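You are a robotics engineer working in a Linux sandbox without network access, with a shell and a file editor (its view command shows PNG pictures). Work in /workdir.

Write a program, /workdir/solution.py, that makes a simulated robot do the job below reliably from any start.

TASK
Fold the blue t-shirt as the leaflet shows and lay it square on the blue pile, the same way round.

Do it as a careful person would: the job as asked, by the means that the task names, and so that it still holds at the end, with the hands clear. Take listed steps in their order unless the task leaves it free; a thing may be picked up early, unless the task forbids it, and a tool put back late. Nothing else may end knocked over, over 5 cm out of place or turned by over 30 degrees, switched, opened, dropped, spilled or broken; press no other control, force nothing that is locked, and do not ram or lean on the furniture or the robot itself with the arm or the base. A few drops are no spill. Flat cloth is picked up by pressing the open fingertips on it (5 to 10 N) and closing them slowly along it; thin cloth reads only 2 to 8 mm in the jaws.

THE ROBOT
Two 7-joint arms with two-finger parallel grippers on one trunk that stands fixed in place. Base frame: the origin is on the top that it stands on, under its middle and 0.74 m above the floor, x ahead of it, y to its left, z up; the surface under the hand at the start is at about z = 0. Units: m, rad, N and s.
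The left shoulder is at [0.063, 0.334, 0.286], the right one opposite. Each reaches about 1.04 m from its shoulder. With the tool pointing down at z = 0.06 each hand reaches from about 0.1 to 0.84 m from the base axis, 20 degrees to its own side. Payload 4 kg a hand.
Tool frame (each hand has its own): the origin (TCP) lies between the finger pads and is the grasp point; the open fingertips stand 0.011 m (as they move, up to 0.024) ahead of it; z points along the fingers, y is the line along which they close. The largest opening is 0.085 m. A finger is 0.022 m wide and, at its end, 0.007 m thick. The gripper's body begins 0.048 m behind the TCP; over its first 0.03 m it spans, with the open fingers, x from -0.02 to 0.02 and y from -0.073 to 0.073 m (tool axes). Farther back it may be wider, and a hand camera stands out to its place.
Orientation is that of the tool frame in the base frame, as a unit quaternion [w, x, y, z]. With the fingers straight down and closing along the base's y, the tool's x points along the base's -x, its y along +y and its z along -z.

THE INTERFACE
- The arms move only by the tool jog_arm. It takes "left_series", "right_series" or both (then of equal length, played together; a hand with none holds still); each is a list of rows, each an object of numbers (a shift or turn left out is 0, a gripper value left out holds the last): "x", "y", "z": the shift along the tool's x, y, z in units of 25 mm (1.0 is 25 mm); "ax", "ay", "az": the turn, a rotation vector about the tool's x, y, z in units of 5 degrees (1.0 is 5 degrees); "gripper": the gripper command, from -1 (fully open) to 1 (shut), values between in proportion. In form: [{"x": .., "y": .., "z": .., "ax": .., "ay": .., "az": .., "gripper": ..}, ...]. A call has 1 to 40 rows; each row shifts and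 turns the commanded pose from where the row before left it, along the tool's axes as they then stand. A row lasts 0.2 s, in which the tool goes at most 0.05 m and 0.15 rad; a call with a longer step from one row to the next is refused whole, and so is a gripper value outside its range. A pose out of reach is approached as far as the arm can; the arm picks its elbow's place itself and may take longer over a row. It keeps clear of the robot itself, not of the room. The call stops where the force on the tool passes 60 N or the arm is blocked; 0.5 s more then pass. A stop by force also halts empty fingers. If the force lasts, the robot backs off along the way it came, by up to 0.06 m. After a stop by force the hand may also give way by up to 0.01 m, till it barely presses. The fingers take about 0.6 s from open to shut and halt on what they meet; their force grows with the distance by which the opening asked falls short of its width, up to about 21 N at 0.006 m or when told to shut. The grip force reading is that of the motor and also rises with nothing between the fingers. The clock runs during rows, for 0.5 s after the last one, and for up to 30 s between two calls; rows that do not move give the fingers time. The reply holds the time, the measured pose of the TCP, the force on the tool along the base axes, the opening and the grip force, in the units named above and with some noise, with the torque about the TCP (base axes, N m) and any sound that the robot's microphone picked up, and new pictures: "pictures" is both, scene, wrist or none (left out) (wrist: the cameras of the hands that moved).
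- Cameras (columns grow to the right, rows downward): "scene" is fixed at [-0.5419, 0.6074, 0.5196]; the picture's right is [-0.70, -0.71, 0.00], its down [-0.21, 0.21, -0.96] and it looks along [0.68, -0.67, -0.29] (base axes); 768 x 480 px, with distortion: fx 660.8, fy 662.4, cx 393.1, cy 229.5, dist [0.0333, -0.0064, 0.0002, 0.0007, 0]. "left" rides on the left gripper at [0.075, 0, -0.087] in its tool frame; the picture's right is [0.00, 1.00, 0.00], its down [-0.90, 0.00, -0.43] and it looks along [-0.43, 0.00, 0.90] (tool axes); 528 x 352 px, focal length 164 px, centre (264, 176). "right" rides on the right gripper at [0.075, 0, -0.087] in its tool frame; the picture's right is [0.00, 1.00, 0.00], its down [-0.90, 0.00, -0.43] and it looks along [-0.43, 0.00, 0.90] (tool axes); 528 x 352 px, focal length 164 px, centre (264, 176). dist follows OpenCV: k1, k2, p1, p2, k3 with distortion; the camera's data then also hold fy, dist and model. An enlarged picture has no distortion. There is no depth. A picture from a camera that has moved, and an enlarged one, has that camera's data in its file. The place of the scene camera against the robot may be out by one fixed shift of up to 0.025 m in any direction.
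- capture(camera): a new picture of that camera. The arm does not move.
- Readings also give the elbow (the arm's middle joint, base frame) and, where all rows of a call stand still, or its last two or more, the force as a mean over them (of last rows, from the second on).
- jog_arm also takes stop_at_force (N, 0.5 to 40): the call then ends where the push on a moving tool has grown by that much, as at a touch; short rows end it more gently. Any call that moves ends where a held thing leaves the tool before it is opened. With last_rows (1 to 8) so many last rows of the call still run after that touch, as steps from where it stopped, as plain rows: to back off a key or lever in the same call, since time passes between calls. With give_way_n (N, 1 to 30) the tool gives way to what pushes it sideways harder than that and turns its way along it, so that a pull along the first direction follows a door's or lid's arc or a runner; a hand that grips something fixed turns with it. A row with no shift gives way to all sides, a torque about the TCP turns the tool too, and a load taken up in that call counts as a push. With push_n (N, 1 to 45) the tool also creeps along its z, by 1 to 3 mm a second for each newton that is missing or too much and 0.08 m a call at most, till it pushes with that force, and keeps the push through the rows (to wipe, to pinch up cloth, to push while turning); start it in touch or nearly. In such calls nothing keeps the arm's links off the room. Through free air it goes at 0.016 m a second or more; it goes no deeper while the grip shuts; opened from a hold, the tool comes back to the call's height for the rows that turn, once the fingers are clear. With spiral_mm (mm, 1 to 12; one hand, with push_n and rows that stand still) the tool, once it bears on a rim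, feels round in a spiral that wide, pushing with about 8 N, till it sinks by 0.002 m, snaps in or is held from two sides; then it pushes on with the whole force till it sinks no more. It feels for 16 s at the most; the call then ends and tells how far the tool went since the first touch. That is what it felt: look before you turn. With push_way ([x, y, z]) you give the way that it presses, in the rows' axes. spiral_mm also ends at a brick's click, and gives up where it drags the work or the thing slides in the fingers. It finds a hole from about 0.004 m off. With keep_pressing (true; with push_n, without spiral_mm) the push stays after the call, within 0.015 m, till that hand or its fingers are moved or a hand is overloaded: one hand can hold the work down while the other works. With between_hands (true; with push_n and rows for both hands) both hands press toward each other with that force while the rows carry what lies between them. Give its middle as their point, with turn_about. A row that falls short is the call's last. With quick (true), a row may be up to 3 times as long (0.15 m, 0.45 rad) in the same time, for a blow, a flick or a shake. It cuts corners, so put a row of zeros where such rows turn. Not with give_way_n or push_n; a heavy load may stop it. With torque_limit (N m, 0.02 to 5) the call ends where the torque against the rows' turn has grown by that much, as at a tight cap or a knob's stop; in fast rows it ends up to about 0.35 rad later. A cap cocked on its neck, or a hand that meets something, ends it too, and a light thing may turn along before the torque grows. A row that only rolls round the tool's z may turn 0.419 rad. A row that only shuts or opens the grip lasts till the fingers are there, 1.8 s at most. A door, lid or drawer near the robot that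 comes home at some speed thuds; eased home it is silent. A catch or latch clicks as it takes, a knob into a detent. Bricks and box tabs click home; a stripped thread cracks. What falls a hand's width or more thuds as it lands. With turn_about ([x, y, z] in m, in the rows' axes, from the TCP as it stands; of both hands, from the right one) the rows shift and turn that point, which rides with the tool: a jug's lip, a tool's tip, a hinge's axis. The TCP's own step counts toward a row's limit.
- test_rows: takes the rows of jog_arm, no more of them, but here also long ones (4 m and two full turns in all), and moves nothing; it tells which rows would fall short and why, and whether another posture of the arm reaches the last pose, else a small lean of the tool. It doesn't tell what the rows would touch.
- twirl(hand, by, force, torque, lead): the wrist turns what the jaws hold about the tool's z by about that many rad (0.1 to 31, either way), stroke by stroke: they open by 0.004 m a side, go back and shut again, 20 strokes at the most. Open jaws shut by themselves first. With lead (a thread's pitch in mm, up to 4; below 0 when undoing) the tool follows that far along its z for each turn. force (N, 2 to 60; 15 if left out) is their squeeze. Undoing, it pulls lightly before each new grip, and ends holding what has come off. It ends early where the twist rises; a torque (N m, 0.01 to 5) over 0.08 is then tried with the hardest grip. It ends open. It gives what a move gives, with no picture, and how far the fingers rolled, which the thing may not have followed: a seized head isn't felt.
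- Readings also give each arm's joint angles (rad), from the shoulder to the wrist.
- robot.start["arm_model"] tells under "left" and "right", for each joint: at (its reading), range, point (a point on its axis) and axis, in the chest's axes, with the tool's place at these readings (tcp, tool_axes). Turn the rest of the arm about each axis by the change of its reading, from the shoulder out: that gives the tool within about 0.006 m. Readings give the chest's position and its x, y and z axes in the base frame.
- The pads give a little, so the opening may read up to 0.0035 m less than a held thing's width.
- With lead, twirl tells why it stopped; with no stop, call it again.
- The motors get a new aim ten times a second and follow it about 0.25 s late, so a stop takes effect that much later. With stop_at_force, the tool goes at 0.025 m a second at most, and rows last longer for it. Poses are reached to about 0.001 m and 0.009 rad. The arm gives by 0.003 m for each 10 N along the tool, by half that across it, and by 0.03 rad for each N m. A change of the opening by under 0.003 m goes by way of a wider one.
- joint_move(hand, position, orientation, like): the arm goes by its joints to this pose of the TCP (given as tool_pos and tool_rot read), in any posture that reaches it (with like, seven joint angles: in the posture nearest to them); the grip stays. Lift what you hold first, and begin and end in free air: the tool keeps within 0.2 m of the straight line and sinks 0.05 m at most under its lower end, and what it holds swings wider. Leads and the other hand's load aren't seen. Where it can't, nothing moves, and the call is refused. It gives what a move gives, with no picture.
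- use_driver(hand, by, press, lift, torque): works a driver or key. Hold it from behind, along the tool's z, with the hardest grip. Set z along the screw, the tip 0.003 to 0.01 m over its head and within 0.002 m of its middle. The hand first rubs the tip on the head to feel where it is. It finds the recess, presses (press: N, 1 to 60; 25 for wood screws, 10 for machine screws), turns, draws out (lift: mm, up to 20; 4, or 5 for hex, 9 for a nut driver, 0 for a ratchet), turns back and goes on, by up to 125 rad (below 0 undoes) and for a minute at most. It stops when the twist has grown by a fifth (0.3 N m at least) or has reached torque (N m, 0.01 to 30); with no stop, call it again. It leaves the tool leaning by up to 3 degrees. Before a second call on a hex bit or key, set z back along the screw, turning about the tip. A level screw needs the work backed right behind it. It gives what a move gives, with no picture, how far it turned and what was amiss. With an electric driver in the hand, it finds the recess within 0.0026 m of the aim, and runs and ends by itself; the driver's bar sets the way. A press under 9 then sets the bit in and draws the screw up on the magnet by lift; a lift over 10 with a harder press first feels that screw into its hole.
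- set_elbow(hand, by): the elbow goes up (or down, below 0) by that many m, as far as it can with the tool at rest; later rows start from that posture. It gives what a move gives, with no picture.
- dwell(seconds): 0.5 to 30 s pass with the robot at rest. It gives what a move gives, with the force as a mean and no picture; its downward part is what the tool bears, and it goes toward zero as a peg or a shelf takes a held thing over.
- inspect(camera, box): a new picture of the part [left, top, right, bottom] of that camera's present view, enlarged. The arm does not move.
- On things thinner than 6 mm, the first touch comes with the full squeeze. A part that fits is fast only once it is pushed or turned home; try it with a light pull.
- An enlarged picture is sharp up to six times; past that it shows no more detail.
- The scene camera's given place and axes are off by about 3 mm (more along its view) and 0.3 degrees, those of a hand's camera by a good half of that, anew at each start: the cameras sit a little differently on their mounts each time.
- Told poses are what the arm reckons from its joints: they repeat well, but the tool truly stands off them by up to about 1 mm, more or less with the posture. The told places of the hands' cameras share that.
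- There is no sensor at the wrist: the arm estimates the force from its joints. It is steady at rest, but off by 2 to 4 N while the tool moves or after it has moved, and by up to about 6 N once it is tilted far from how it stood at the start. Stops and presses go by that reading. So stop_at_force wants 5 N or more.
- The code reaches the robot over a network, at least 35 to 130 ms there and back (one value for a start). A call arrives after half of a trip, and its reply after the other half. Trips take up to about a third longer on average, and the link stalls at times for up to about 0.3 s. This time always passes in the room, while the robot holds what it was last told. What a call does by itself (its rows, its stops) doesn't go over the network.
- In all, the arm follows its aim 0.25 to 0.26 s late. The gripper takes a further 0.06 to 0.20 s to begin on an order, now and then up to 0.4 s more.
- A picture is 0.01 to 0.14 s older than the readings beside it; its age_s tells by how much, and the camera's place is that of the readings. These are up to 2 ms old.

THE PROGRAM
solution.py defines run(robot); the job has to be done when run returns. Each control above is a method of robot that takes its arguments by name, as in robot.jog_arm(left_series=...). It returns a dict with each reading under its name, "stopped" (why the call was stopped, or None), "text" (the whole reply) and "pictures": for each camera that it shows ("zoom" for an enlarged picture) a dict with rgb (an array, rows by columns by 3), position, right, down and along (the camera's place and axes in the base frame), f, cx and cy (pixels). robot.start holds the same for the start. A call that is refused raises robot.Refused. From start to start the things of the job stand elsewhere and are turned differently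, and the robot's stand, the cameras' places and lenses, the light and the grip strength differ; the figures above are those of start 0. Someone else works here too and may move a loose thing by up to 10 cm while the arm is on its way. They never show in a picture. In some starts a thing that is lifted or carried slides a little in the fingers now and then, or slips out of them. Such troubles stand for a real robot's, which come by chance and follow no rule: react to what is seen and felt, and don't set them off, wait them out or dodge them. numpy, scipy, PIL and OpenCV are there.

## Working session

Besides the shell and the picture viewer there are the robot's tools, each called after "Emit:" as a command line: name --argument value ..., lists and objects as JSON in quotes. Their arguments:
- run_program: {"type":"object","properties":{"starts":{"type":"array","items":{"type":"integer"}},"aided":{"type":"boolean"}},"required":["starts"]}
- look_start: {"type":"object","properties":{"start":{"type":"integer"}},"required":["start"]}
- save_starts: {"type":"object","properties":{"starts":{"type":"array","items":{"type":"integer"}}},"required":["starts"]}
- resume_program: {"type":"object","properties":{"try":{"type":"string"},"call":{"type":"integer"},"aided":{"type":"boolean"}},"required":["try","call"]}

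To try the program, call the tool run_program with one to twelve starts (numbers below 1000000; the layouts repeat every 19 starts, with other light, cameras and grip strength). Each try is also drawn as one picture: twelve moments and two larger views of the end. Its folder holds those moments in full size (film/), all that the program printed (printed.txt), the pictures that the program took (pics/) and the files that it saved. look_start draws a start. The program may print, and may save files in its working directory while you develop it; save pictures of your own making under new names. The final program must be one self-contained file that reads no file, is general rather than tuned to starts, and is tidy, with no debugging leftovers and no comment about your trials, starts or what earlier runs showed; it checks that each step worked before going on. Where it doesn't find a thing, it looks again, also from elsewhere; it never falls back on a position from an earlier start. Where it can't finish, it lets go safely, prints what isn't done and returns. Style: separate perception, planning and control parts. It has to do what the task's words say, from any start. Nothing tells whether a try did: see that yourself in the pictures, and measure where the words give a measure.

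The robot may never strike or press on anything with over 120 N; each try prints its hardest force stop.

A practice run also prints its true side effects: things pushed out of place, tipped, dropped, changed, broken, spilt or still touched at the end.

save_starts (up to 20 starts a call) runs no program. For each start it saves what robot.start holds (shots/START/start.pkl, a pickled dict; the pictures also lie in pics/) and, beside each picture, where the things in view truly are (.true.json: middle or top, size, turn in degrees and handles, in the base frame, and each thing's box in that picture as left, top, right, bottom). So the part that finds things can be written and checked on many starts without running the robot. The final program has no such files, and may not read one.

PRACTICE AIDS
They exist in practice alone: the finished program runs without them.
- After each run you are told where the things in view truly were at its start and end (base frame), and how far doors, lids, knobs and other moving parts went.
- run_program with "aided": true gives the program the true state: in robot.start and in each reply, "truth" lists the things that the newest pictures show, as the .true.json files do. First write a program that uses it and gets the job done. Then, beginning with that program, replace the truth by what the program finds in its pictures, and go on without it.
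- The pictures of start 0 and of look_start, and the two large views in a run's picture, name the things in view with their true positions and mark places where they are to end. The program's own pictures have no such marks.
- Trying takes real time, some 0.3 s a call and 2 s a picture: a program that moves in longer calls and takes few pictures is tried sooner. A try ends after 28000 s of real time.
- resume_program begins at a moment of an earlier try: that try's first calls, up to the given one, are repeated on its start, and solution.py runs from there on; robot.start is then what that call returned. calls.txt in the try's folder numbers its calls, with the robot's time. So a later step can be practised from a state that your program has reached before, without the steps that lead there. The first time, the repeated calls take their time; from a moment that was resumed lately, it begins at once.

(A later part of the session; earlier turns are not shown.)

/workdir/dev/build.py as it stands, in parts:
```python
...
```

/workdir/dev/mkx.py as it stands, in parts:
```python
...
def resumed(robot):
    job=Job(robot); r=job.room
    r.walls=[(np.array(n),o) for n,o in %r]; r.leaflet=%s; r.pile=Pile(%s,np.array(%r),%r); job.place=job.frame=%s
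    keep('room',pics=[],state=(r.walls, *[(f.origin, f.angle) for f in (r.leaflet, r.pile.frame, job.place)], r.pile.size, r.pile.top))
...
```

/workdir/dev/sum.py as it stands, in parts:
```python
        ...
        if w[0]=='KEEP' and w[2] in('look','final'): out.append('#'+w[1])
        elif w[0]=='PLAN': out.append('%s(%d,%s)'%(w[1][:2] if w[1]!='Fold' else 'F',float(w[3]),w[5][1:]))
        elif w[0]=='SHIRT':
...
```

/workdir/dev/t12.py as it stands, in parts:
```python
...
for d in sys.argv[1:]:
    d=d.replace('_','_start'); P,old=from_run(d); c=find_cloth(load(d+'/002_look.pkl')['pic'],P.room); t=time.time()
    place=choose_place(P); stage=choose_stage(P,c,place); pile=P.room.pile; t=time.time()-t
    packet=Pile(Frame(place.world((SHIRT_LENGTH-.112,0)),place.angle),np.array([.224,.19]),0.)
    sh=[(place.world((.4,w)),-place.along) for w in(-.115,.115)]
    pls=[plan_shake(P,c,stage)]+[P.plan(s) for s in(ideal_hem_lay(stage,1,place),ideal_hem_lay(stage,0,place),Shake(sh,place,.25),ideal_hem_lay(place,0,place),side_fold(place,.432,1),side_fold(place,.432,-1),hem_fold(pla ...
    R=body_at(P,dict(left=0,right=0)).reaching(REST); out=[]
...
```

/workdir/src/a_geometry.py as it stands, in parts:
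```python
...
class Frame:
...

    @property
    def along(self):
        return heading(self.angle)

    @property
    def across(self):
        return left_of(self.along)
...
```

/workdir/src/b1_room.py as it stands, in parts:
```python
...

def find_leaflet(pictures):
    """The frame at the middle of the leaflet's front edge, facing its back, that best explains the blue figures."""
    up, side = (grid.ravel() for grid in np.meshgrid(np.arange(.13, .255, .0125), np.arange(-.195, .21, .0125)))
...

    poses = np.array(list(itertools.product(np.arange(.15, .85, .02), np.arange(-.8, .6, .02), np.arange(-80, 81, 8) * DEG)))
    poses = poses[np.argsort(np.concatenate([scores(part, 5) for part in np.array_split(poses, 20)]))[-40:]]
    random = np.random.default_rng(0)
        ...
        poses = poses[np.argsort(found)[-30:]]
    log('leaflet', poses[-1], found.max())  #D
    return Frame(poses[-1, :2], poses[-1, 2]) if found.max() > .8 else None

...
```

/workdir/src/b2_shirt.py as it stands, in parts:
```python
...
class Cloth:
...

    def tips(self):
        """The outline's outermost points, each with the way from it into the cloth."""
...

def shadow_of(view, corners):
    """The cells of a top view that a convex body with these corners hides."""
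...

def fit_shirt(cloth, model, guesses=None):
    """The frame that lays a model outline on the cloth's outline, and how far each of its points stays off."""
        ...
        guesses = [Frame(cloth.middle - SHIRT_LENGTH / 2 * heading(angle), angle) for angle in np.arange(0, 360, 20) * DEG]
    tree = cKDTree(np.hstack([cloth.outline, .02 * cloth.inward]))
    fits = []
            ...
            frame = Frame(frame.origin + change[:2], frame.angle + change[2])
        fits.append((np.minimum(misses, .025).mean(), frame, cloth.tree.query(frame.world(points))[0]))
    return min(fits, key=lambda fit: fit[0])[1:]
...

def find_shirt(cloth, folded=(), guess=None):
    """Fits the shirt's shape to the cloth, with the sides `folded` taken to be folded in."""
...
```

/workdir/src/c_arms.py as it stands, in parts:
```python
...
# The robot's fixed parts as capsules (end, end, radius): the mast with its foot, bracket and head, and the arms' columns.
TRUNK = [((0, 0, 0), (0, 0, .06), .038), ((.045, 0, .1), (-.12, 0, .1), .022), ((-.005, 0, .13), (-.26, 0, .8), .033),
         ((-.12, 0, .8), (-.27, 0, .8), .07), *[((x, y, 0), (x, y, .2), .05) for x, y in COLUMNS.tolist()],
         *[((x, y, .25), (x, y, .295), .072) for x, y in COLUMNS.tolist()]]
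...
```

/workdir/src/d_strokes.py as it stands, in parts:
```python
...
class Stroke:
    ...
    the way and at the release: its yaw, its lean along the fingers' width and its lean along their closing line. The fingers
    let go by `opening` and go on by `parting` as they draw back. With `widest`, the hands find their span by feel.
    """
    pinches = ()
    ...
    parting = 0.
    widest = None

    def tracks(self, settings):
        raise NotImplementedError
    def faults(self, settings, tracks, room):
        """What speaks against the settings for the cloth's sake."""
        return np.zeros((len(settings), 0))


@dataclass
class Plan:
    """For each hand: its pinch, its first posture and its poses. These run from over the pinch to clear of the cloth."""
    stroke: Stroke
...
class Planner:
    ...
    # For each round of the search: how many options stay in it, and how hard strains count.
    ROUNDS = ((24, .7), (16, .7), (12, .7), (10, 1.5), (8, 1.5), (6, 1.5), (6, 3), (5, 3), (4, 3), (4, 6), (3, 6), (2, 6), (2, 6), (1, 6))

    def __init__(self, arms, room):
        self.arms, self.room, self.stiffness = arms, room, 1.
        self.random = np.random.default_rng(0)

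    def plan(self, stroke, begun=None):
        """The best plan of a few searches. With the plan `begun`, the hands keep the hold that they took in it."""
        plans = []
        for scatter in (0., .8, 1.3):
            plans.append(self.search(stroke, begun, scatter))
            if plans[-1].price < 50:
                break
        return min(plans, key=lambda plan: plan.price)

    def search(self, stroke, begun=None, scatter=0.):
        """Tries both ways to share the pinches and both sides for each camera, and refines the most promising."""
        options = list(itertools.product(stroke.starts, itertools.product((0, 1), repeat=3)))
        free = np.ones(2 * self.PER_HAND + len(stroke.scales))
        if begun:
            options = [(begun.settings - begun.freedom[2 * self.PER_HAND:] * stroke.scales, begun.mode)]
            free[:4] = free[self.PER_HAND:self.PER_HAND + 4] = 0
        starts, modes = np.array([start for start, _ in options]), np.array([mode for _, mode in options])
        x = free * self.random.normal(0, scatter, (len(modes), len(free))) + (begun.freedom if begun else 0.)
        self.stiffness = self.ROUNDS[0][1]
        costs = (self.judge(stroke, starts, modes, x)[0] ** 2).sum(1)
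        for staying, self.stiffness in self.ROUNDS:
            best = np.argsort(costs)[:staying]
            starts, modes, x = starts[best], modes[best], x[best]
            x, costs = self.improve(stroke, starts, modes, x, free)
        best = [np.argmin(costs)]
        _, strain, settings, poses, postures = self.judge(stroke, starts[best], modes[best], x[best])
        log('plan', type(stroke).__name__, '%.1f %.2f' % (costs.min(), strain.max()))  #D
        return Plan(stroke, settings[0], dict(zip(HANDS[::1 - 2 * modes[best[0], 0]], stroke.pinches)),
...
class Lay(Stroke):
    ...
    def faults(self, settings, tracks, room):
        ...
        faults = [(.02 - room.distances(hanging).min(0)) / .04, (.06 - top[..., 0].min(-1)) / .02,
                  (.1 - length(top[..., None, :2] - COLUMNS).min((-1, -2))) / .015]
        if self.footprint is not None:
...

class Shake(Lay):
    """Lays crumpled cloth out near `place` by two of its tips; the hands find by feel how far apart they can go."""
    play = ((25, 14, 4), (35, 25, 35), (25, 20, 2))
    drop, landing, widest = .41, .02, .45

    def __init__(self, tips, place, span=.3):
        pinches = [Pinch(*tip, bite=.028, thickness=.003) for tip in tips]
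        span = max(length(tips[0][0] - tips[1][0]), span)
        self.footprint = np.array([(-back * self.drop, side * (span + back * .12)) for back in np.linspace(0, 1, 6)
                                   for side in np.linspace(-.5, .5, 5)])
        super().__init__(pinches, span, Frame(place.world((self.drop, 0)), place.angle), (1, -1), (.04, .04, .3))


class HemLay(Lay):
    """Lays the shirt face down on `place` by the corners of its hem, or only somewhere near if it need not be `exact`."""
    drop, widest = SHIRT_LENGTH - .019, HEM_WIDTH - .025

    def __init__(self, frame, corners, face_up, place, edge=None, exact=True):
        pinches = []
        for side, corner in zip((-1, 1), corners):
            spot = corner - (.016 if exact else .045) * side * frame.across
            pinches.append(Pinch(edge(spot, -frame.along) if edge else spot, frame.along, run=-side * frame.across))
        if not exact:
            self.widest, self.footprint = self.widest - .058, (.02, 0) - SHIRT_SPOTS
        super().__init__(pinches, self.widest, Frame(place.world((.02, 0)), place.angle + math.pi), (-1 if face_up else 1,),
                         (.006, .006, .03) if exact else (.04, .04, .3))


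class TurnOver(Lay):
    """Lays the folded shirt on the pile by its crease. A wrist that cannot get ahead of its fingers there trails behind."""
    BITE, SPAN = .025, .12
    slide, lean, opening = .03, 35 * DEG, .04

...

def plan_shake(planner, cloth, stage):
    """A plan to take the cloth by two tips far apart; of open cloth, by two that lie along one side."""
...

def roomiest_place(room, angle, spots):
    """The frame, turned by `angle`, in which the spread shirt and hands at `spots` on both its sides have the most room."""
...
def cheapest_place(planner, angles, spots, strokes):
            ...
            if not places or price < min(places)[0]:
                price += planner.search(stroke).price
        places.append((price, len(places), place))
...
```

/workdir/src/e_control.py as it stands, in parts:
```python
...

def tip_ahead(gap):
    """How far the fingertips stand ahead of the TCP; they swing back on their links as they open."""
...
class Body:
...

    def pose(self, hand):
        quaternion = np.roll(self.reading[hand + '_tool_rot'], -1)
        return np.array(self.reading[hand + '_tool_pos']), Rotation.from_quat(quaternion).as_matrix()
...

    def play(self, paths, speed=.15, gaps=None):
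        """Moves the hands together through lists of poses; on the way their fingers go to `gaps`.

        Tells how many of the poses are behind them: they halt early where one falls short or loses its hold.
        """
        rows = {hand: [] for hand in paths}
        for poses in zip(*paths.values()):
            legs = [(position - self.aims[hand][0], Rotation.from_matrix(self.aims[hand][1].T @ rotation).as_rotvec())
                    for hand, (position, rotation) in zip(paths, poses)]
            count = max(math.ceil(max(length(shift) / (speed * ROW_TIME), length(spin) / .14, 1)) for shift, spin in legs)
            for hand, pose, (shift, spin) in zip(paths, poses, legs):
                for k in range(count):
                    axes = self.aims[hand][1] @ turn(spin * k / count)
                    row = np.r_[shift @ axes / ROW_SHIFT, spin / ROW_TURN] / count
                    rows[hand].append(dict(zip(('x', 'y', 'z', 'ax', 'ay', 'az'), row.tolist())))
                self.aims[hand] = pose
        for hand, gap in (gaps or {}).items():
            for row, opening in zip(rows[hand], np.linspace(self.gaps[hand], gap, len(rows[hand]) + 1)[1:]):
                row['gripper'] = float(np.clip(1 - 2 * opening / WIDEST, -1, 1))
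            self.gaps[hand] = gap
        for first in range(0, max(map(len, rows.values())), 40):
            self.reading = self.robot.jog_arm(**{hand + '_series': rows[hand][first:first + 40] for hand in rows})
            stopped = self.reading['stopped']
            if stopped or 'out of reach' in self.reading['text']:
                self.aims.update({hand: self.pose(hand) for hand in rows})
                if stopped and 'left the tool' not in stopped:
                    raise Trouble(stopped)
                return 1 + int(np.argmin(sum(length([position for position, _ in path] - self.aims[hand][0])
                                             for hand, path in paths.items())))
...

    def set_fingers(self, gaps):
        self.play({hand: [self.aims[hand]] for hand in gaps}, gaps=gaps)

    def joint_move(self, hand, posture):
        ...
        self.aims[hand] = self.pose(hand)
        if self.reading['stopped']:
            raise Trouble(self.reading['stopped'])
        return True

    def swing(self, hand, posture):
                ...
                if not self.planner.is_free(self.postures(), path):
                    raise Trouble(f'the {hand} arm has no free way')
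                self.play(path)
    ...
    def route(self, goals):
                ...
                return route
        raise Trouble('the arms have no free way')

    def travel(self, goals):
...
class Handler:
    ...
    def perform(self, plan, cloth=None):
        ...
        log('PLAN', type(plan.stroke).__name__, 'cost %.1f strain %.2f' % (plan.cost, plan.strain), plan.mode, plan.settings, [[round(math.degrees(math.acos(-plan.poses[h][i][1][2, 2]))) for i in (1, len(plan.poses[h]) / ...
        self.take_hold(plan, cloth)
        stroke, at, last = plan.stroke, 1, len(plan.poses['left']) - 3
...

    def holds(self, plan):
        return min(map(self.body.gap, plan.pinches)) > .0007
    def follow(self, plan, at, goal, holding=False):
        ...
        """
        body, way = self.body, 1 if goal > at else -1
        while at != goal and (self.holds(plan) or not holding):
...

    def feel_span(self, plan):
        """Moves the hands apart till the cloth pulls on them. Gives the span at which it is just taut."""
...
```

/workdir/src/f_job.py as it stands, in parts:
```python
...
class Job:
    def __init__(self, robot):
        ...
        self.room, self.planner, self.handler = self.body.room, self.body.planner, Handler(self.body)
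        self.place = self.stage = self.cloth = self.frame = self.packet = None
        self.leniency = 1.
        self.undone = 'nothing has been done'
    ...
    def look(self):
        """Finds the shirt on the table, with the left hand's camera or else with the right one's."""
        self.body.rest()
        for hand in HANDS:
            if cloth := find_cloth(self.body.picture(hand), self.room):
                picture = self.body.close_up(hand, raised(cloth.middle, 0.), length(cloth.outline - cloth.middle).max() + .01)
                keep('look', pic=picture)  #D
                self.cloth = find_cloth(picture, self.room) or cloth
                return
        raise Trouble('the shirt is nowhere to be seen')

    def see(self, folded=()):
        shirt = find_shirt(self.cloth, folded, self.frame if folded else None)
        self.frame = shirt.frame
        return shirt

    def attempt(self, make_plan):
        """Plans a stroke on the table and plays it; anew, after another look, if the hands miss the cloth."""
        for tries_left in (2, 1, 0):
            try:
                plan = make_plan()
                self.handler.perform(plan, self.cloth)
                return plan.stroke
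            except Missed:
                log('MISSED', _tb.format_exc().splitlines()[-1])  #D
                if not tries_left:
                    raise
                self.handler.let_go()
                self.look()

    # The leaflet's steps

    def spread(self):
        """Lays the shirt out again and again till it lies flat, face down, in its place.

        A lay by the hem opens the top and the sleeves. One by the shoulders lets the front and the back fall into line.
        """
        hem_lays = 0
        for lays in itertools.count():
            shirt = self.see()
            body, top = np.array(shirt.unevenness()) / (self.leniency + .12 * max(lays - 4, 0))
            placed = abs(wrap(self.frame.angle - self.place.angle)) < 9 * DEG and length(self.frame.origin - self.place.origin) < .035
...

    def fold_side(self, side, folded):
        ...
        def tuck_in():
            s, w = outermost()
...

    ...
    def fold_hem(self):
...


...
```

```bash
cd /workdir && grep -n "REPOSTURE" -B6 -A3 runs/032_start86/log.txt | head -24 | cut -c1-220; cat > /tmp/a.py <<'E'
exec(open('/workdir/dev/pl.py').read())
d='032_start86'; P,place=from_run(d); Q=qs(d)
for c in list(Q):
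    if 18<=c<=41 and c%3==0: print(c,state(P,Q[c]))
c=find_cloth(load(d+'/019_look.pkl')['pic'],P.room); sh=find_shirt(c)
p=P.plan(HemLay(sh.frame,sh.hem_corners,False,place,c.edge))
print(p.mode,p.cost,state(P,{h:p.postures[h][0] for h in HANDS}))
E
python /tmp/a.py
```

```text
140-[33 t119 r1408] pull 0.408 2.469
141-[34 t120 r1421]   . jog l [0.077, -0.036, 0.456] F[4, 0, -1] g2.3 r [0.488, -0.128, 0.454] F[-3, 1, 0] g3.2
142-[34 t120 r1421] pull 0.43 3.983
143-[34 t120 r1422] plan Shake 63.0 0.68
144-[34 t120 r1423] plan Shake 27.3 0.18
145-[34 t120 r1423] dev 1.255 0.716
146:[34 t120 r1423] REPOSTURE
147-[35 t124 r1490]   . joi l [0.076, -0.036, 0.457] F[1, 0, 0] g2.3 r [0.39, -0.139, 0.456] F[0, 0, 1] g3.2
148-[35 t124 r1492] REFUSED joint_move it found no way there; nothing moved
149-[37 t124 r1499] KEEP 5 held open 0.21 top 0.45
150-[37 t124 r1499] dev 1.255 0.04
151:[37 t124 r1499] REPOSTURE
152-[38 t126 r1509]   . joi l [0.076, -0.036, 0.457] F[0, 0, 0] g2.3 r [0.39, -0.139, 0.456] F[0, 1, 0] g3.2
153-[38 t126 r1510] REFUSED joint_move it found no way there; nothing moved
154-[39 t127 r1541]   . jog l [0.076, -0.036, 0.457] F[0, 0, 0] g50.4 r [0.39, -0.139, 0.456] F[0, 0, 2] g50.4
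155-[39 t127 r1541] dev 1.255 0.04
156:[39 t127 r1541] REPOSTURE
157-[40 t128 r1548]   . joi l [0.076, -0.036, 0.457] F[0, 0, 0] g50.4 r [0.39, -0.139, 0.456] F[0, 0, 2] g50.4
158-[40 t128 r1548] REFUSED joint_move it found no way there; nothing moved
159-[41 t129 r1550]   . jog l [0.076, -0.036, 0.456] F[0, 1, 0] g40.5 r [0.39, -0.139, 0.456] F[0, 0, 3] g40.5
21 l q[1.8,0.7,0.2,1.9,-0.1,0.6,0.0] p[0.05,-0.09,0.03] tilt4 trunk18 | r q[0.8,0.6,0.0,2.3,-0.2,0.3,0.8] p[0.25,-0.11,0.03] tilt4  arms68
24 l q[1.2,0.1,0.4,1.4,-0.5,1.6,0.7] p[0.18,-0.06,0.46] tilt28  | r q[0.8,0.3,0.3,1.1,0.0,1.9,0.7] p[0.38,-0.11,0.45] tilt8  arms35
27 l q[1.3,0.1,0.3,1.4,-0.5,1.6,0.6] p[0.15,-0.05,0.46] tilt28  | r q[0.8,0.3,0.3,1.0,0.0,1.9,0.8] p[0.41,-0.11,0.45] tilt8  arms76
30 l q[1.3,-0.0,0.3,1.5,-0.5,1.5,0.6] p[0.12,-0.05,0.46] tilt28  | r q[0.7,0.4,0.3,0.9,0.0,2.0,0.8] p[0.45,-0.12,0.45] tilt8  arms63
33 l q[1.4,-0.0,0.2,1.5,-0.5,1.5,0.5] p[0.09,-0.04,0.46] tilt28  | r q[0.6,0.5,0.3,0.8,0.0,2.0,0.9] p[0.48,-0.13,0.45] tilt8  arms75
39 l q[1.4,-0.1,0.2,1.6,-0.5,1.5,0.5] p[0.08,-0.04,0.46] tilt28  | r q[0.4,0.1,0.3,1.4,-0.5,1.6,1.2] p[0.39,-0.14,0.46] tilt29  arms168
[1 0 1] 10.66919174971447 l q[0.3,0.5,0.2,1.8,-0.3,0.8,-2.7] p[0.5,0.26,0.14] tilt5  | r q[1.2,1.2,-0.1,0.4,-0.0,1.6,-1.6] p[0.26,0.33,0.14] tilt6  arms24
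```

```bash
cd /workdir && cat > /tmp/a.py <<'E'
exec(open('/workdir/dev/pl.py').read())
import re
# fit cost: right way vs best other, face-down looks after hem/shoulder lays
out=[]
for f in sorted(glob.glob('/workdir/runs/03[02]_*/log.txt')):
    d=f.split('/')[-2]; P,place=from_run(d); L=open(f).read().splitlines(); k=None; sp=[]
    for i,l in enumerate(L):
        m=re.search(r'KEEP (\d+) look',l)
        if m: k=int(m.group(1))
        if 'pull' in l and 'pull' not in L[i+2] and not sp: sp.append(l.split()[-2])
        if '] SHIRT' in l and ' up ' not in l and float(l.split('area ')[1][:5])>.085:
            r=load('%s/%03d_look.pkl'%(d,k)); t=r['truth']['blue t-shirt']; c=find_cloth(r['pic'],P.room)
            oc=np.array(t['own_corners'])[:,:2]; a=bearing(np.array(t['neck'][:2])-c.middle); M=shirt_outline()
            tree=cKDTree(np.hstack([c.outline,.02*c.inward]))
            def cost(angs):
                fr,_=fit_shirt(c,M,[Frame(c.middle-.216*heading(x),x) for x in angs])
                return np.minimum(tree.query(np.hstack([fr.world(M[0]),.02*(fr.world(M[1])-fr.origin)]))[0],.025).mean()*1000
            out.append('%.0f/%.1f'%(cost([a]),cost(a+np.arange(80,281,20)*DEG)-cost([a])))
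    out.append('[%s]'%sp[0] if sp else '')
print(' '.join(out))
E
python /tmp/a.py
```

```text
10/3.8 5/8.4 5/9.1 [0.302] [0.32] 9/4.4 4/8.7 4/9.0 [0.296] 9/2.9 7/6.1 3/9.9 4/8.7 4/9.6 5/7.4 [0.302] [0.3] 11/3.1 11/3.3 8/6.7 6/8.4 5/7.5 3/9.7 [0.299] 7/5.8 7/7.5 4/9.9 [0.321] 14/0.1 [0.321] 17/-1.6 11/3.4 5/8.7 3/10.5 [0.342] 4/9.0 6/7.8 [0.308] 9/3.3 2/10.7 [0.319] 11/2.8 12/1.2 13/0.8 8/4.0 5/7.0 5/8.2 5/8.5 3/11.0 3/10.4 [0.297] 9/4.2 5/8.3 [0.298] 6/6.5 3/10.7 3/10.0 [0.297] 15/1.2 15/-2.1 5/8.0 6/7.3 7/7.2 3/9.6 [0.296] 5/7.3 5/8.9 [0.299] 7/4.9 7/6.4 3/10.8 4/9.0 3/10.4 [0.299] 8/5.9 3/10.3 12/1.1 3/10.9 4/9.8 [0.3] 9/4.4 14/-0.3 14/1.5 13/-0.7 15/-1.4 16/-1.4 16/-2.1 [0.299] 10/3.1 7/8.1 3/10.1 [0.298] [0.274] 9/3.2 3/8.0 3/8.7 3/8.6 3/8.8 [0.43] 5/8.5 4/9.8 4/9.3 [0.235] 12/2.7 8/6.8 3/9.9 [0.295]
```

```bash
cd /workdir && cat > /tmp/e.py <<'E'
exec(open('/workdir/dev/ed.py').read())
# ---- perception
cut(B2,"    def tips(self):","def shadow_of",'''    def way_in(self, point):
        return unit(self.view.points[self.mask & (length(self.view.points - point) < .035)].mean(0) - point)

    def tips(self):
        """The outline's outermost points, each with the way from it into the cloth."""
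        tips = []
        for tip in map(self.outermost, np.arange(0, 360, 10) * DEG):
            if all(length(tip - other) > .02 for other, _ in tips):
                inward, around = self.way_in(tip), self.outline[length(self.outline - tip) < .02]
                tips.append((around[np.argmin(around @ inward)], inward))
        return tips

    def hold_near(self, point, inward):
        """The point of the outline next to `point`, and a way from it into the cloth that leans toward `inward`."""
        nearest = self.outline[self.tree.query(point)[1]]
        inward = unit(self.way_in(nearest) + .7 * inward)
        return self.edge(nearest, -inward, reach=.02), inward


''')
cut(B2,"def fit_shirt(","    tree = cKDTree(np.hstack",'''def fit_shirt(cloth, model, guesses, favoured):
    """The frame that lays a model outline on the cloth's outline, and how far each of its points stays off.

    If the first guess is `favoured`, another has to fit clearly better to be taken.
    """
    points, normals = model
''')
sub(B2,"fits.append((np.minimum(misses, .025).mean(), frame, cloth.tree.query(frame.world(points))[0]))",
'''misfit = np.minimum(misses, .025).mean() - .004 * (favoured and not fits)
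        fits.append((misfit, frame, cloth.tree.query(frame.world(points))[0]))''')
cut(B2,"def find_shirt(","    peaks =",'''def find_shirt(cloth, folded=(), expected=None):
    """Fits the shirt's shape to the cloth, with the sides `folded` folded in and the collar likely toward the angle `expected`."""
    angles = [] if expected is None else [expected]
    angles += [] if folded else list(np.arange(0, 360, 20) * DEG)
    guesses = [Frame(cloth.middle - SHIRT_LENGTH / 2 * heading(angle), angle) for angle in angles]
    if cloth.print:
        guesses = [Frame(cloth.print.world((NECK_TO_SUN - SHIRT_LENGTH, 0)), cloth.print.angle)]
    model = shirt_outline(*(HALF_WIDTH if side in folded else 1. for side in (1, -1)))
    frame, misses = fit_shirt(cloth, model, guesses, expected is not None)
''')
sub(B2,'''    @property
    def hem_shows''','''    @property
    def shoulders(self):
        return [self.cloth.hold_near(self.frame.world((self.length - .04, w)), -self.frame.along) for w in (-.13, .13)]

    @property
    def hem_shows''')
# leaflet, also near a known place
sub(B1,'''def find_leaflet(pictures):
    """The frame at the middle of the leaflet's front edge, facing its back, that best explains the blue figures."""''','''def find_leaflet(pictures, known=None):
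    """The frame at the middle of the leaflet's front edge, facing its back, that best explains the blue figures.

    With the frame at which it was `known` to stand, the search stays near that, and tells only of a clearly better one.
    """''')
cut(B1,"    poses = np.array(list(itertools.product(np.arange(.15, .85","    poses = poses[np.argsort(np.conc",'''    middle, reach = (np.r_[known.origin, known.angle], (.12, .12, .42)) if known else (np.array([.5, -.1, 0]), (.35, .7, 1.4))
    least = .8 + max(scores(middle[None], 1)[0] - .3, -.3) if known else .8
    poses = middle + list(itertools.product(*(np.arange(-far, far + .001, step) for far, step in zip(reach, (.02, .02, .14)))))
''')
sub(B1,"if found.max() > .8 else None","if found.max() > least else None")
sub(B1,"log('leaflet', poses[-1], found.max())","log('leaflet', poses[-1], found.max(), least)")
# ---- arms
cut(C,"TRUNK = [","         ((-.12, 0, .8)",'''TRUNK = [((0, 0, 0), (0, 0, .09), .053), ((.045, 0, .1), (-.12, 0, .1), .035), ((-.005, 0, .13), (-.26, 0, .8), .037),
''')
# ---- strokes
sub(D,"""let go by `opening` and go on by `parting` as they draw back. With `widest`, the hands find their span by feel.
""","""let go by `opening` and go on by `parting` as they draw back. With `widest`, the hands find their span by feel. A hold that
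    has caught all layers keeps the fingers at least `full_hold` apart.
""")
sub(D,"    widest = None\n","    widest = None\n    full_hold = 0.\n")
sub(D,'''        return np.zeros((len(settings), 0))
''','''        return np.zeros((len(settings), 0))

    def collar_angle(self, settings, before):
        """Where the collar will point after the stroke; None if that cannot be told."""
        return before
''')
cut(D,"class Shake(Lay):","class HemLay",'''class Shake(Lay):
    """Lays crumpled cloth out near `place` by two of its tips; the hands find by feel how far apart they can go."""
    play = ((25, 14, 4), (35, 25, 35), (25, 20, 2))
    drop, landing, widest = .47, .02, .42

    def __init__(self, tips, place):
        pinches = [Pinch(*tip, bite=.028, thickness=.003) for tip in tips]
        span = max(length(tips[0][0] - tips[1][0]), .28)
        self.footprint = np.array([(-back * (self.drop - .02), side * (span + back * .12)) for back in np.linspace(0, 1, 6)
                                   for side in np.linspace(-.5, .5, 5)])
        super().__init__(pinches, span, Frame(place.world((SHIRT_LENGTH, 0)), place.angle), (1, -1), (.04, .04, .3))

    def collar_angle(self, settings, before):
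        return None


class ShoulderLay(Lay):
    """Lays the shirt near `place` by its shoulders, with the same face up."""
    play = ((15, 12, 3), (30, 25, 35), (20, 20, 2))
    drop, landing, widest = .4, .016, .3
    footprint = SHIRT_SPOTS - (.36, 0)

    def __init__(self, shoulders, place):
        pinches = [Pinch(*shoulder, bite=.028, thickness=.003) for shoulder in shoulders]
        span = max(length(pinches[0].held - pinches[1].held), .24)
        super().__init__(pinches, span, Frame(place.world((.36, 0)), place.angle), (-1,), (.04, .04, .3))

    def collar_angle(self, settings, before):
        return self.end(settings).angle[0]


''')
sub(D,'''                         (.006, .006, .03) if exact else (.04, .04, .3))
''','''                         (.006, .006, .03) if exact else (.04, .04, .3))

    def collar_angle(self, settings, before):
        return self.end(settings).angle[0] + math.pi
''')
sub(D,'''(.1 - length(top[..., None, :2] - COLUMNS).min((-1, -2))) / .015]''','''(.1 - length(top[..., None, :2] - COLUMNS).min((-1, -2))) / .015, (.6 * self.slide - settings[:, 6]) / .008]''')
cut(D,"def plan_shake(","def roomiest_place",'''def plan_shake(planner, cloth, stage, left_at=()):
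    """A plan to take the cloth by two tips far apart; of open cloth, by two that lie along one side.

    Tips that the hands have just `left_at` would hang as before, so others go first.
    """
    def worth(pair):
        across = Frame(pair[0][0], bearing(pair[1][0] - pair[0][0])).local(cloth.outline)[:, 1]
        again = sum(length(tip - spot) < .07 for tip, _ in pair for spot in left_at)
        return length(pair[0][0] - pair[1][0]) - 1.5 * (cloth.area > .06) * min(across.max(), -across.min()) - .08 * again ** 2

    tips = [tip for tip in cloth.tips() if planner.room.distances(raised(tip[0] + .02 * tip[1], .06)).min() > .035]
    pairs = list(itertools.combinations(tips, 2))
    worths = np.array([worth(pair) for pair in pairs]) + planner.random.normal(0, .012 * len(left_at), len(pairs))
    plans = []
    for number in np.argsort(-worths)[:20]:
        plan = planner.plan(Shake(pairs[number], stage))
        if plan.price < 180:
            plans.append((plan.price - 2000 * worths[number], number, plan))
            if plan.price < 70 or len(plans) > 3:
                break
    return min(plans)[2] if plans else None


def plan_lay(planner, shirt, stage, place, by_shoulders):
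    """A plan to lay the shirt by its shoulders or its hem; None unless they show and can be reached."""
    if not shirt.hem_shows:
        return None
    strokes = [ShoulderLay(shirt.shoulders, goal) for goal in (place, stage) if by_shoulders]
    strokes += [HemLay(shirt.frame, shirt.hem_corners, shirt.face_up, place, shirt.cloth.edge, exact) for exact in (True, False)]
    return next((plan for plan in map(planner.plan, strokes) if plan.price < 110), None)


''')
sub(D,'''        self.random = np.random.default_rng(0)

    def plan(self, stroke, begun=None):
        """The best plan of a few searches. With the plan `begun`, the hands keep the hold that they took in it."""
        plans = []
        for scatter in (0., .8, 1.3):
            plans.append(self.search(stroke, begun, scatter))
            if plans[-1].price < 50:
                break
        return min(plans, key=lambda plan: plan.price)

    def search(self, stroke, begun=None, scatter=0.):
        """Tries both ways to share the pinches and both sides for each camera, and refines the most promising."""
        options = list(itertools.product(stroke.starts, itertools.product((0, 1), repeat=3)))
''','''        self.random = np.random.default_rng(0)
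        self.shunned = set()

    def shun(self, plan):
        """Keeps the searches off a way of holding that the arms could not carry out."""
        self.shunned.add((type(plan.stroke), tuple(plan.mode)))

    def plan(self, stroke):
        """The best plan of a few searches."""
        plans = []
        for scatter in (0., .8, 1.3):
            plans.append(self.search(stroke, scatter=scatter))
            if plans[-1].price < 50:
                break
        return min(plans, key=lambda plan: plan.price)

    def with_span(self, plan, span):
        """A begun lay, refitted to a span as near to `span` as the arms have room for."""
        for plan.stroke.span in np.linspace(span, plan.stroke.span, 3, endpoint=False):
            refitted = self.search(plan.stroke, plan)
            if refitted.price < plan.price + 40:
                return refitted
        return plan

    def search(self, stroke, begun=None, scatter=0., rounds=ROUNDS):
        """Tries both ways to share the pinches and both sides for each camera, and refines the most promising."""
        modes = list(itertools.product((0, 1), repeat=3))
        options = list(itertools.product(stroke.starts, [m for m in modes if (type(stroke), m) not in self.shunned] or modes))
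''')
sub(D,"self.stiffness = self.ROUNDS[0][1]","self.stiffness = rounds[0][1]")
sub(D,"for staying, self.stiffness in self.ROUNDS:","for staying, self.stiffness in rounds:")
sub(D,'''    ROUNDS = ((24, .7), (16, .7), (12, .7), (10, 1.5), (8, 1.5), (6, 1.5), (6, 3), (5, 3), (4, 3), (4, 6), (3, 6), (2, 6), (2, 6), (1, 6))
''','''    ROUNDS = ((24, .7), (16, .7), (12, .7), (10, 1.5), (8, 1.5), (6, 1.5), (6, 3), (5, 3), (4, 3), (4, 6), (3, 6), (2, 6), (2, 6),
              (1, 6))
    ROUGH_ROUNDS = ((12, .7), (7, .7), (5, 1.5), (3, 1.5), (3, 3), (2, 3), (2, 6), (1, 6), (1, 6))
''')
sub(D,"price += planner.search(stroke).price","price += planner.search(stroke, rounds=Planner.ROUGH_ROUNDS).price")
sub(D,"BITE, SPAN = .025, .12\n    slide, lean, opening = .03, 35 * DEG, .04","BITE, SPAN = .031, .125\n    slide, lean, opening, full_hold = .03, 35 * DEG, .04, .0046")
# ---- control
cut(E,"    def play(self, paths","        for first in range(0, max",'''    def play(self, paths, speed=.15, gaps=None):
        """Moves the hands together through lists of poses, and their fingers through like lists of `gaps`.

        Tells how many of the poses are behind them: they halt early where one falls short or loses its hold.
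        """
        rows = {hand: [] for hand in paths}
        for number, poses in enumerate(zip(*paths.values())):
            legs = [(position - self.aims[hand][0], Rotation.from_matrix(self.aims[hand][1].T @ rotation).as_rotvec())
                    for hand, (position, rotation) in zip(paths, poses)]
            count = max(math.ceil(max(length(shift) / (speed * ROW_TIME), length(spin) / .14, 1)) for shift, spin in legs)
            for hand, pose, (shift, spin) in zip(paths, poses, legs):
                gap = gaps[hand][number] if gaps else self.gaps[hand]
                for k, opening in enumerate(np.linspace(self.gaps[hand], gap, count + 1)[1:]):
                    axes = self.aims[hand][1] @ turn(spin * k / count)
                    step = np.r_[shift @ axes / ROW_SHIFT, spin / ROW_TURN] / count
                    rows[hand].append(dict(zip(('x', 'y', 'z', 'ax', 'ay', 'az'), step.tolist())))
                    if gap != self.gaps[hand]:
                        rows[hand][-1]['gripper'] = float(np.clip(1 - 2 * opening / WIDEST, -1, 1))
                self.aims[hand], self.gaps[hand] = pose, gap
''')
sub(E,"if stopped or 'out of reach' in self.reading['text']:","if stopped or self.fell_short:")
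sub(E,'''    def pose(self, hand):
        quaternion''','''    @property
    def fell_short(self):
        return 'out of reach' in self.reading['text']

    def pose(self, hand):
        quaternion''')
sub(E,"self.play({hand: [self.aims[hand]] for hand in gaps}, gaps=gaps)","self.play({hand: [self.aims[hand]] for hand in gaps}, gaps={hand: [gap] for hand, gap in gaps.items()})")
sub(E,'''        raise Trouble('the arms have no free way')
''','''        raise NoWay('the arms have no free way')
''')
sub(E,"raise Trouble(f'the {hand} arm has no free way')","raise NoWay(f'the {hand} arm has no free way')")
sub(E,'''def tip_ahead(gap):''','''class NoWay(Missed):
    """The empty hands cannot get to where they should."""


def tip_ahead(gap):''')
cut(E,"        self.take_hold(plan, cloth)","    def holds(self",'''        try:
            self.body.travel({hand: plan.postures[hand][0] for hand in HANDS})
            self.take_hold(plan, cloth)
        except NoWay:
            self.planner.shun(plan)
            raise
        at, last = 1, len(plan.poses['left']) - 3
        if plan.stroke.widest:
            at = self.follow(plan, at, Lay.RISE + Lay.CARRY, True)
            if at == Lay.RISE + Lay.CARRY:
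                plan = self.planner.with_span(plan, self.feel_span(plan))
        at = self.follow(plan, at, last, True)
        keep('held', pics=[self.body.picture(hand) for hand in plan.pinches])  #D
        if at < last:
            slipped = not self.holds(plan)
            if not slipped:
                self.planner.shun(plan)
            self.release(plan, self.follow(plan, at, 1), 0)
            raise Trouble('the cloth has slipped from the fingers' if slipped else 'an arm cannot follow its way')
        self.release(plan, last, last + 2)
        self.planner.shunned.clear()
        return plan

    def take_hold(self, plan, cloth):
        """Pinches as planned, after a last look from close by at the edges of `cloth`, and lifts a little to feel the hold.

        After a miss the fingers press harder and reach further in.
        """
        body, deeper = self.body, .006 * min(self.misses, 2)
        shifts = dict.fromkeys(plan.pinches, 0.)
        widths = {hand: pinch.gap + deeper for hand, pinch in plan.pinches.items()}

        def pose(hand, back, gap):
            position, rotation = plan.poses[hand][1]
            offset = raised((shifts[hand] + deeper - gap / 2) * plan.pinches[hand].inward, tip_ahead(gap) - TIP - deeper / 6)
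            return position + offset - back * rotation[:, 2], rotation

        def come_down(*backs):
            body.play({hand: [pose(hand, back, width) for back in backs] for hand, width in widths.items()}, .2,
                      {hand: [width] * len(backs) for hand, width in widths.items()})
            if body.fell_short:
                raise NoWay('a hand cannot get down to the cloth')

        come_down(.055)
        for hand, pinch in plan.pinches.items():
            keep('hover', pic=body.picture(hand), point=pinch.held, inward=pinch.inward, gap=pinch.gap)  #D
            shifts[hand] = edge_shift(body.picture(hand), cloth, pinch.edge, pinch.inward) if cloth else 0.
            if shifts[hand] is None:
                raise Missed('the shirt has moved')
        come_down(.03, .012, .004, 0)
        count, lifts = int((min(widths.values()) - .007) / .0034), (.0002, .0004, .0006, .001, .004, .014)
        sweeps = {hand: np.linspace(width, .007, count + 1)[1:] for hand, width in widths.items()}
        body.play({hand: [pose(hand, 0, gap) for gap in sweep] + [pose(hand, lift, .007) for lift in lifts]
                   for hand, sweep in sweeps.items()}, gaps={hand: np.pad(sweep, (0, len(lifts))) for hand, sweep in sweeps.items()})
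        log('GRIP', np.array([body.gap(hand) for hand in widths]))  #D
        enough = max(.0012, plan.stroke.full_hold * (self.misses < 2))
        self.misses = self.misses + 1 if min(map(body.gap, widths)) < enough else 0
        if self.misses:
            body.play({hand: [pose(hand, .004, .007)] for hand in widths})
            raise Missed('a pinch has not caught the cloth')

''')
cut(E,"        body, way = self.body, 1 if goal","    def feel_span",'''        body, way, halts = self.body, 1 if goal > at else -1, 0
        while at != goal and halts < 3 and (self.holds(plan) or not holding):
            paths = {hand: [plan.poses[hand][k] for k in range(at + way, goal + way, way)[:8]] for hand in plan.pinches}
            log('dev', *[np.abs(body.postures()[h] - plan.postures[h][at]).max() for h in HANDS])  #D
            if not self.planner.is_free(body.postures(), paths):
                log('REPOSTURE')  #D
                for hand in paths:
                    if length(body.aims[hand][0] - plan.poses[hand][at][0]) < .04:
                        body.joint_move(hand, plan.postures[hand][at])
                if not self.planner.is_free(body.postures(), paths):
                    break
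            at += way * body.play(paths, plan.stroke.speed)
            lag = max(length(body.pose(hand)[0] - plan.poses[hand][at][0]) for hand in paths)
            halts = halts + 1 if body.fell_short and lag > .015 else 0
        return at

''')
sub(E,'''        if self.reading['stopped']:
            raise Trouble(self.reading['stopped'])
        return True''','''        self.check()
        return True''')
sub(E,'''            stopped = self.reading['stopped']
            if stopped or self.fell_short:
                self.aims.update({hand: self.pose(hand) for hand in rows})
                if stopped and 'left the tool' not in stopped:
                    raise Trouble(stopped)
''','''            if self.reading['stopped'] or self.fell_short:
                self.aims.update({hand: self.pose(hand) for hand in rows})
                self.check()
''')
sub(E,'''    def set_fingers(self''','''    def check(self):
        """A move that has ended early for a lost hold is left to the caller; any other stop is trouble."""
        if self.reading['stopped'] and 'left the tool' not in self.reading['stopped']:
            raise Trouble(self.reading['stopped'])

    def set_fingers(self''')
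# ---- job
sub(F,"self.place = self.stage = self.cloth = self.frame = self.packet = None\n","self.place = self.stage = self.cloth = self.collar_angle = self.packet = None\n        self.left_at = ()\n")
cut(F,"        self.body.rest()\n        for hand in HANDS:\n            if cloth","    def fold_side(",'''        self.body.rest()
        for hand in HANDS:
            picture = self.body.picture(hand)
            self.room.leaflet = find_leaflet([picture], self.room.leaflet) or self.room.leaflet
            if cloth := find_cloth(picture, self.room):
                picture = self.body.close_up(hand, raised(cloth.middle, 0.), length(cloth.outline - cloth.middle).max() + .01)
                keep('look', pic=picture)  #D
                self.cloth = find_cloth(picture, self.room) or cloth
                return
        raise Trouble('the shirt is nowhere to be seen')

    def see(self, folded=()):
        shirt = find_shirt(self.cloth, folded, self.collar_angle)
        self.collar_angle = shirt.frame.angle
        return shirt

    def attempt(self, make_plan):
        """Plans a stroke on the table and plays it; anew, after another look, if the hands miss the cloth."""
        for tries_left in (3, 2, 1, 0):
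            try:
                plan = self.handler.perform(make_plan(), self.cloth)
                self.collar_angle = plan.stroke.collar_angle(plan.settings, self.collar_angle)
                self.left_at = [plan.poses[hand][-3][0][:2] for hand in plan.pinches]
                return plan.stroke
            except Missed:
                log('MISSED', _tb.format_exc().splitlines()[-1])  #D
                if not tries_left:
                    raise
                self.handler.let_go()
                self.look()

    # The leaflet's steps

    def spread(self):
        """Lays the shirt out again and again till it lies flat, face down, in its place.

        A lay by the hem opens the top and the sleeves. One by the shoulders lets the front and the back fall into line.
        """
        def lay():
            return (plan_lay(self.planner, self.see(), self.stage, self.place, by_shoulders)
                    or plan_shake(self.planner, self.cloth, self.stage, self.left_at))

        hem_lays = 0
        for lays in itertools.count():
            shirt = self.see()
            body, top = np.array(shirt.unevenness()) / (self.leniency + .12 * max(lays - 4, 0))
            turned, shifted = wrap(shirt.frame.angle - self.place.angle), length(shirt.frame.origin - self.place.origin)
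            log('SHIRT', 'hem' * bool(shirt.hem_shows), 'up' * bool(shirt.face_up), 'area %.3f' % self.cloth.area, shifted, round(turned / DEG), np.round(shirt.faults, 1))  #D
            if hem_lays and not shirt.face_up and max(body, top, abs(turned) / (9 * DEG), shifted / .035) < 1:
                return
            if lays == LAYS:
                raise Trouble('the shirt will not lie flat')
            by_shoulders = not shirt.face_up and hem_lays > (0 if body > 1 else 1)
            hem_lays = hem_lays + 1 if isinstance(self.attempt(lay), HemLay) else 0
            self.look()

''')
sub(F,"return self.planner.plan(tuck(self.frame, s, w))","return self.planner.plan(tuck(self.see(folded + (side,)).frame, *outermost()))")
sub(F,"            s, w = outermost()\n","")
sub(F,"if max(np.abs(widths - 2 * HALF_WIDTH).max(), SHIRT_LENGTH - shirt.length) > .025 * self.leniency:","if max(np.abs(widths + .007 - 2 * HALF_WIDTH).max(), SHIRT_LENGTH - shirt.length) > .026 * self.leniency:")
sub(F,"box_round(self.cloth.outline, self.frame.angle)","box_round(self.cloth.outline, self.collar_angle)")
sub(F,"                self.leniency += .1\n","                self.leniency, self.collar_angle = self.leniency + .1, None\n")
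sub(F,"        self.square_up()\n\n\n","        self.square_up()\n        self.body.rest()\n\n\n")
E
python /tmp/e.py && sed -i 's/job.place=job.frame=%s/job.place=%s; job.collar_angle=job.place.angle/' dev/mkx.py && python - <<'E'
exec(open('/workdir/dev/ed.py').read())
sub('/workdir/dev/t12.py',"Shake(sh,place,.25)","ShoulderLay(sh,place)")
sub('/workdir/dev/t12.py',"for w in(-.115,.115)","for w in(-.13,.13)")
sub('/workdir/dev/t12.py',"P,old=from_run(d); ","P,old=from_run(d); P.room.walls=find_walls(load(d+'/*room.pkl')['pics'][:4],P.room.leaflet); ")
sub('/workdir/dev/sum.py',"w[1][:2] if w[1]!='Fold' else 'F'","{'Fold':'F','ShoulderLay':'So'}.get(w[1],w[1][:2])")
E
python dev/build.py; cat dev/fake.py | head -40; export OMP_NUM_THREADS=1; (python dev/t12.py 032_76 032_79 032_86 030_64 030_68 030_58 030_59 030_61 030_63 > /tmp/o1 2>&1 & python dev/t12.py 032_72 032_73 032_74 032_75 032_81 032_84 032_85 032_89 032_90 030_69 > /tmp/o2 2>&1; wait; cat /tmp/o1 /tmp/o2)
```

```text
built 1888
# runs the Job against a kinematic stand-in, with recorded pictures, to catch coding errors
exec(open('/workdir/dev/pl.py').read())
def log(*a):
    if a[0].isupper(): print(*[np.round(x,3).tolist() if isinstance(x,(float,np.ndarray)) else x for x in a][:3 if a[0]=='PLAN' else 9])
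class R:
    class Refused(Exception): pass
    def __init__(s,d):
        s.start=pickle.load(open(f"/workdir/shots/{int(d.split('start')[1])%19}/start.pkl",'rb')); st=s.start
        s.arms={h:Arm(st['arm_model'][h],st['chest position'],st['chest axes']) for h in HANDS}; s.q={h:np.array(st[h+'_joint angles']) for h in HANDS}; s.g=dict(left=.085,right=.085)
    def rep(s):
        r=dict(stopped=None,text='')
        for h in HANDS:
            p,Ro=s.arms[h].pose(s.q[h]); r.update({h+'_tool_pos':p,h+'_tool_rot':np.roll(Rotation.from_matrix(Ro).as_quat(),1),h+'_finger_gap':max(s.g[h],.0025),h+'_joint angles':s.q[h],h+'_wrist_force':[0,0,0]})
        return r
    def jog_arm(s,**k):
        for h in HANDS:
            p,Ro=s.arms[h].pose(s.q[h])
            for r in k.get(h+'_series',[]):
                d=np.array([r['x'],r['y'],r['z']])*.025; a=np.array([r['ax'],r['ay'],r['az']])*5*DEG; assert length(d)<=.05 and length(a)<=.15
                p=p+Ro@d; Ro=Ro@turn(a)
                for _ in range(3): s.q[h]=s.arms[h].step(s.q[h][None],p[None],Ro[None])[0]
                if 'gripper' in r: s.g[h]=(1-r['gripper'])*.0425
        return s.rep()
    def joint_move(s,hand,like,**k): s.q[hand]=np.array(like); return s.rep()
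    def capture(s,camera,box=None): return dict(pictures={camera:s.start['pictures'][camera]})
    inspect=capture
d=sys.argv[1]; r=R(d); job=Job(r); P,job.place=from_run(d); job.room.__dict__.update(P.room.__dict__)
looks=iter(sorted(glob.glob(f'/workdir/runs/{d}/*look.pkl'))) if len(sys.argv)<3 else iter([f'/workdir/runs/{d}/{int(n):03d}_look.pkl' for n in sys.argv[2:]])
import traceback as _tb
def look(): job.body.rest(); job.cloth=find_cloth(pickle.load(open(next(looks),'rb'))['pic'],job.room)
job.look=look; job.survey=lambda:None; edge_shift=lambda *a:0.
op=job.over_pile
fin=iter([load(d+'/*room.pkl')['pics'][-1]]+[load(f)['pics'][0] for f in('029_start53/007_final.pkl','029_start53/010_final.pkl','028_start53/007_final.pkl')])
def over(): op(); return next(fin)
job.over_pile=over
job.do(); job.handler.let_go()
Still running in the background as job /tmp/bash_jobs.1000/9a9cbb298969 (pid 9863).
```

```bash
sleep 20; cat /tmp/o1 /tmp/o2
```

```text
0 71s 267 267 300 sh7/3 up7/5 dn4/0 sho1/0 hem5/1 s10/0 s23/2 hf6/5 TO18/10 [-0.001  0.03  -0.774  0.579]
3 74s 302 212 120 sh11/3 up39/6 dn34/2 sho74/74 hem37/4 s10/1 s23/5 hf42/25 TO48/10 [-0.086  0.029 -0.67   0.609]
10 74s 254 224 80 sh5/2 up19/2 dn26/8 sho26/23 hem22/7 s12/5 s20/2 hf32/26!NOWAY TO57/37 [-0.072  0.017 -0.513  0.609]
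7 67s 226 236 80 sh4/0 up3/0 dn3/0 sho1/3 hem4/3 s10/0 s20/1 hf10/5 TO19/9 [-0.001  0.031 -0.849  0.608]
11 73s 262 262 300 sh6/2 up5/10 dn1/1 sho0/0 hem2/1 s10/3 s22/2 hf3/2 TO44/10 [-0.074  0.019 -0.494  0.609]
15 70s 293 283 240 sh21/9 up5/3 dn17/29 sho6/9 hem8/3 s18/10 s29/12 hf8/6 TO6/3 [-0.     0.034 -0.444  0.611]
16 61s 282 282 240 sh45/20 up8/19 dn17/11 sho5/4 hem8/3 s16/9 s211/10 hf7/3 TO5/4 [-0.     0.032 -0.375  0.611]
17 66s 287 277 240 sh29/10 up14/35 dn19/23 sho6/4 hem7/6 s14/7 s218/14 hf8/3 TO5/1 [-0.     0.03  -0.33   0.611]
18 68s 285 285 240 sh18/13 up6/16 dn28/38 sho25/39 hem9/18 s16/11 s211/15 hf7/2 TO12/3 [-0.     0.031 -0.411  0.611]
5 69s 287 287 240 sh26/12 up9/11 dn33/30 sho9/12 hem13/24 s16/11 s214/11 hf10/14 TO5/2 [-0.     0.031 -0.355  0.611]
8 70s 258 258 260 sh44/25 up45/18 dn36/6 sho13/4 hem36/5 s13/2 s213/9 hf39/16 TO15/17 [-0.     0.032 -0.456  0.611]
```

```bash
cd /workdir && cat > dev/x_to2.py <<'E'
_th=Handler.take_hold
def take_hold(self,plan,cloth):
    if isinstance(plan.stroke,TurnOver) and not _S.get('forced'): _S['forced']=1; plan.stroke.full_hold=.05
    return _th(self,plan,cloth)
Handler.take_hold=take_hold
def experiment(robot):
    job=resumed(robot); job.look(); job.find_pile_again=lambda:0; job.turn_over(); job.square_up()
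E
python dev/mkx.py 025_start53 dev/x_to2.py
```

```text
built 1901
```

Emit:
resume_program --try "025_start53" --call 116 --aided true

```text
start 53: the program ran to its end; ended at 428 s after 42 calls; force stops 0; side effects: none; picture: runs/035_start53/film.png
truly, at the start (base frame, m): blue t-shirt middle [0.223, -0.116, 0.026], its own corners (two of the hem, then the upper outer ends) [[0.239, -0.106, 0.001], [0.173, -0.099, 0.001], [0.131, -0.094, 0.005], [0.321, -0.108, 0.001]], the middle of its top edge [0.131, -0.047, 0.001], 24% lying open; folded blue t-shirt middle [0.391, -0.494, 0.052], turned -28.0 degrees; folded blue t-shirt middle [0.398, -0.485, 0.031], turned -27.0 degrees; folded blue t-shirt middle [0.389, -0.486, 0.01], turned -29.0 degrees; leaflet middle [0.718, -0.286, 0.133], turned -47.0 degrees
truly, at the end (base frame, m): blue t-shirt middle [0.382, -0.507, 0.076], its own corners (two of the hem, then the upper outer ends) [[0.376, -0.397, 0.072], [0.478, -0.442, 0.069], [0.442, -0.464, 0.07], [0.356, -0.503, 0.075]], the middle of its top edge [0.437, -0.405, 0.064], 27% lying open; folded blue t-shirt middle [0.391, -0.494, 0.052], turned -28.0 degrees; folded blue t-shirt middle [0.398, -0.485, 0.031], turned -27.0 degrees; folded blue t-shirt middle [0.389, -0.486, 0.01], turned -29.0 degrees
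```

```bash
cd /workdir; tail -n +6 /tmp/o1; tail -n +7 /tmp/o2; python dev/sum.py 035; grep -h leaflet runs/035*/log.txt; grep -A3 -B4 GRIP runs/035*/log.txt | cut -c1-130 | tail -8; python dev/v.py -c shirt -r .18 -n 3 -p 420 -k 1 runs/035*/*look.pkl runs/035*/*final.pkl
```

```text
1 71s 253 243 120 sh26/5!NOWAY up33/8 dn34/11 sho14/9 hem35/9 s15/13 s25/14 hf19/7 TO4/1 [-0.     0.029  0.124  0.596]
2 71s 285 285 240 sh30/11 up10/28 dn22/25 sho10/21 hem8/3 s18/10 s29/11 hf8/4 TO6/2 [-0.     0.029  0.172  0.611]
4 72s 238 248 160 sh46/23 up40/25 dn36/13 sho12/20 hem35/11 s12/2 s24/3 hf25/8 TO7/3 [-0.     0.032 -0.326  0.611]
6 79s 283 283 240 sh27/36 up6/3 dn17/20 sho6/9 hem10/4 s18/10 s28/13 hf9/4 TO6/4 [-0.     0.032 -0.461  0.611]
9 70s 252 252 260 sh40/24 up107/58 dn41/23 sho13/4 hem47/6 s14/7 s29/7 hf30/14 TO12/7 [-0.     0.029  0.197  0.635]
13 59s 258 258 240 sh39/33 up31/30 dn25/13 sho9/17 hem27/5 s12/2 s24/3 hf12/10 TO6/5 [-0.     0.033 -0.397  0.611]
14 63s 241 241 260 sh42/26 up48/17 dn48/9 sho12/5 hem42/6 s13/5 s26/13 hf20/10 TO8/5 [-0.     0.033 -0.448  0.611]
12 69s 243 243 300 sh7/1 up47/22 dn35/9 sho10/6 hem34/12 s12/2 s22/2 hf20/4 TO9/2 [-0.     0.031 -0.373  0.611]
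53: #2 PA[217,201]u116 Tu(6,.04) GRIP[8,7] <MISS@14 a pinch has not caught the cloth> #5 PA[211,202]u116 Tu(6,.03) GRIP[7,7] #9 ON[-3,0]1b[[5,10],[12,10]] END r960
[3 t322 r5] leaflet [0.731, -0.242, 1.16] 0.0 0.5
[21 t376 r431] leaflet [0.731, -0.242, 1.16] 0.0 0.5
[28 t397 r475] KEEP 7 hover open 0.27 top 0.035
[29 t397 r476] hover agree 0.977 0.984 -0.003
[30 t399 r498]   . jog l [0.265, -0.125, 0.027] F[-1, 0, 7] g46.0 r [0.39, -0.158, 0.027] F[2, 1, 6] g45.5
[31 t403 r622]   . jog l [0.259, -0.14, 0.04] F[1, -1, 0] g6.9 r [0.384, -0.176, 0.04] F[0, 1, -3] g7.1
[31 t403 r622] GRIP [0.007, 0.007]
[31 t403 r622] dev 0.04 0.051
[32 t406 r706]   . jog l [0.348, -0.27, 0.289] F[0, -2, -2] g6.9 r [0.471, -0.327, 0.286] F[-4, 3, -2] g7.1
[32 t406 r706] dev 0.009 0.046
```

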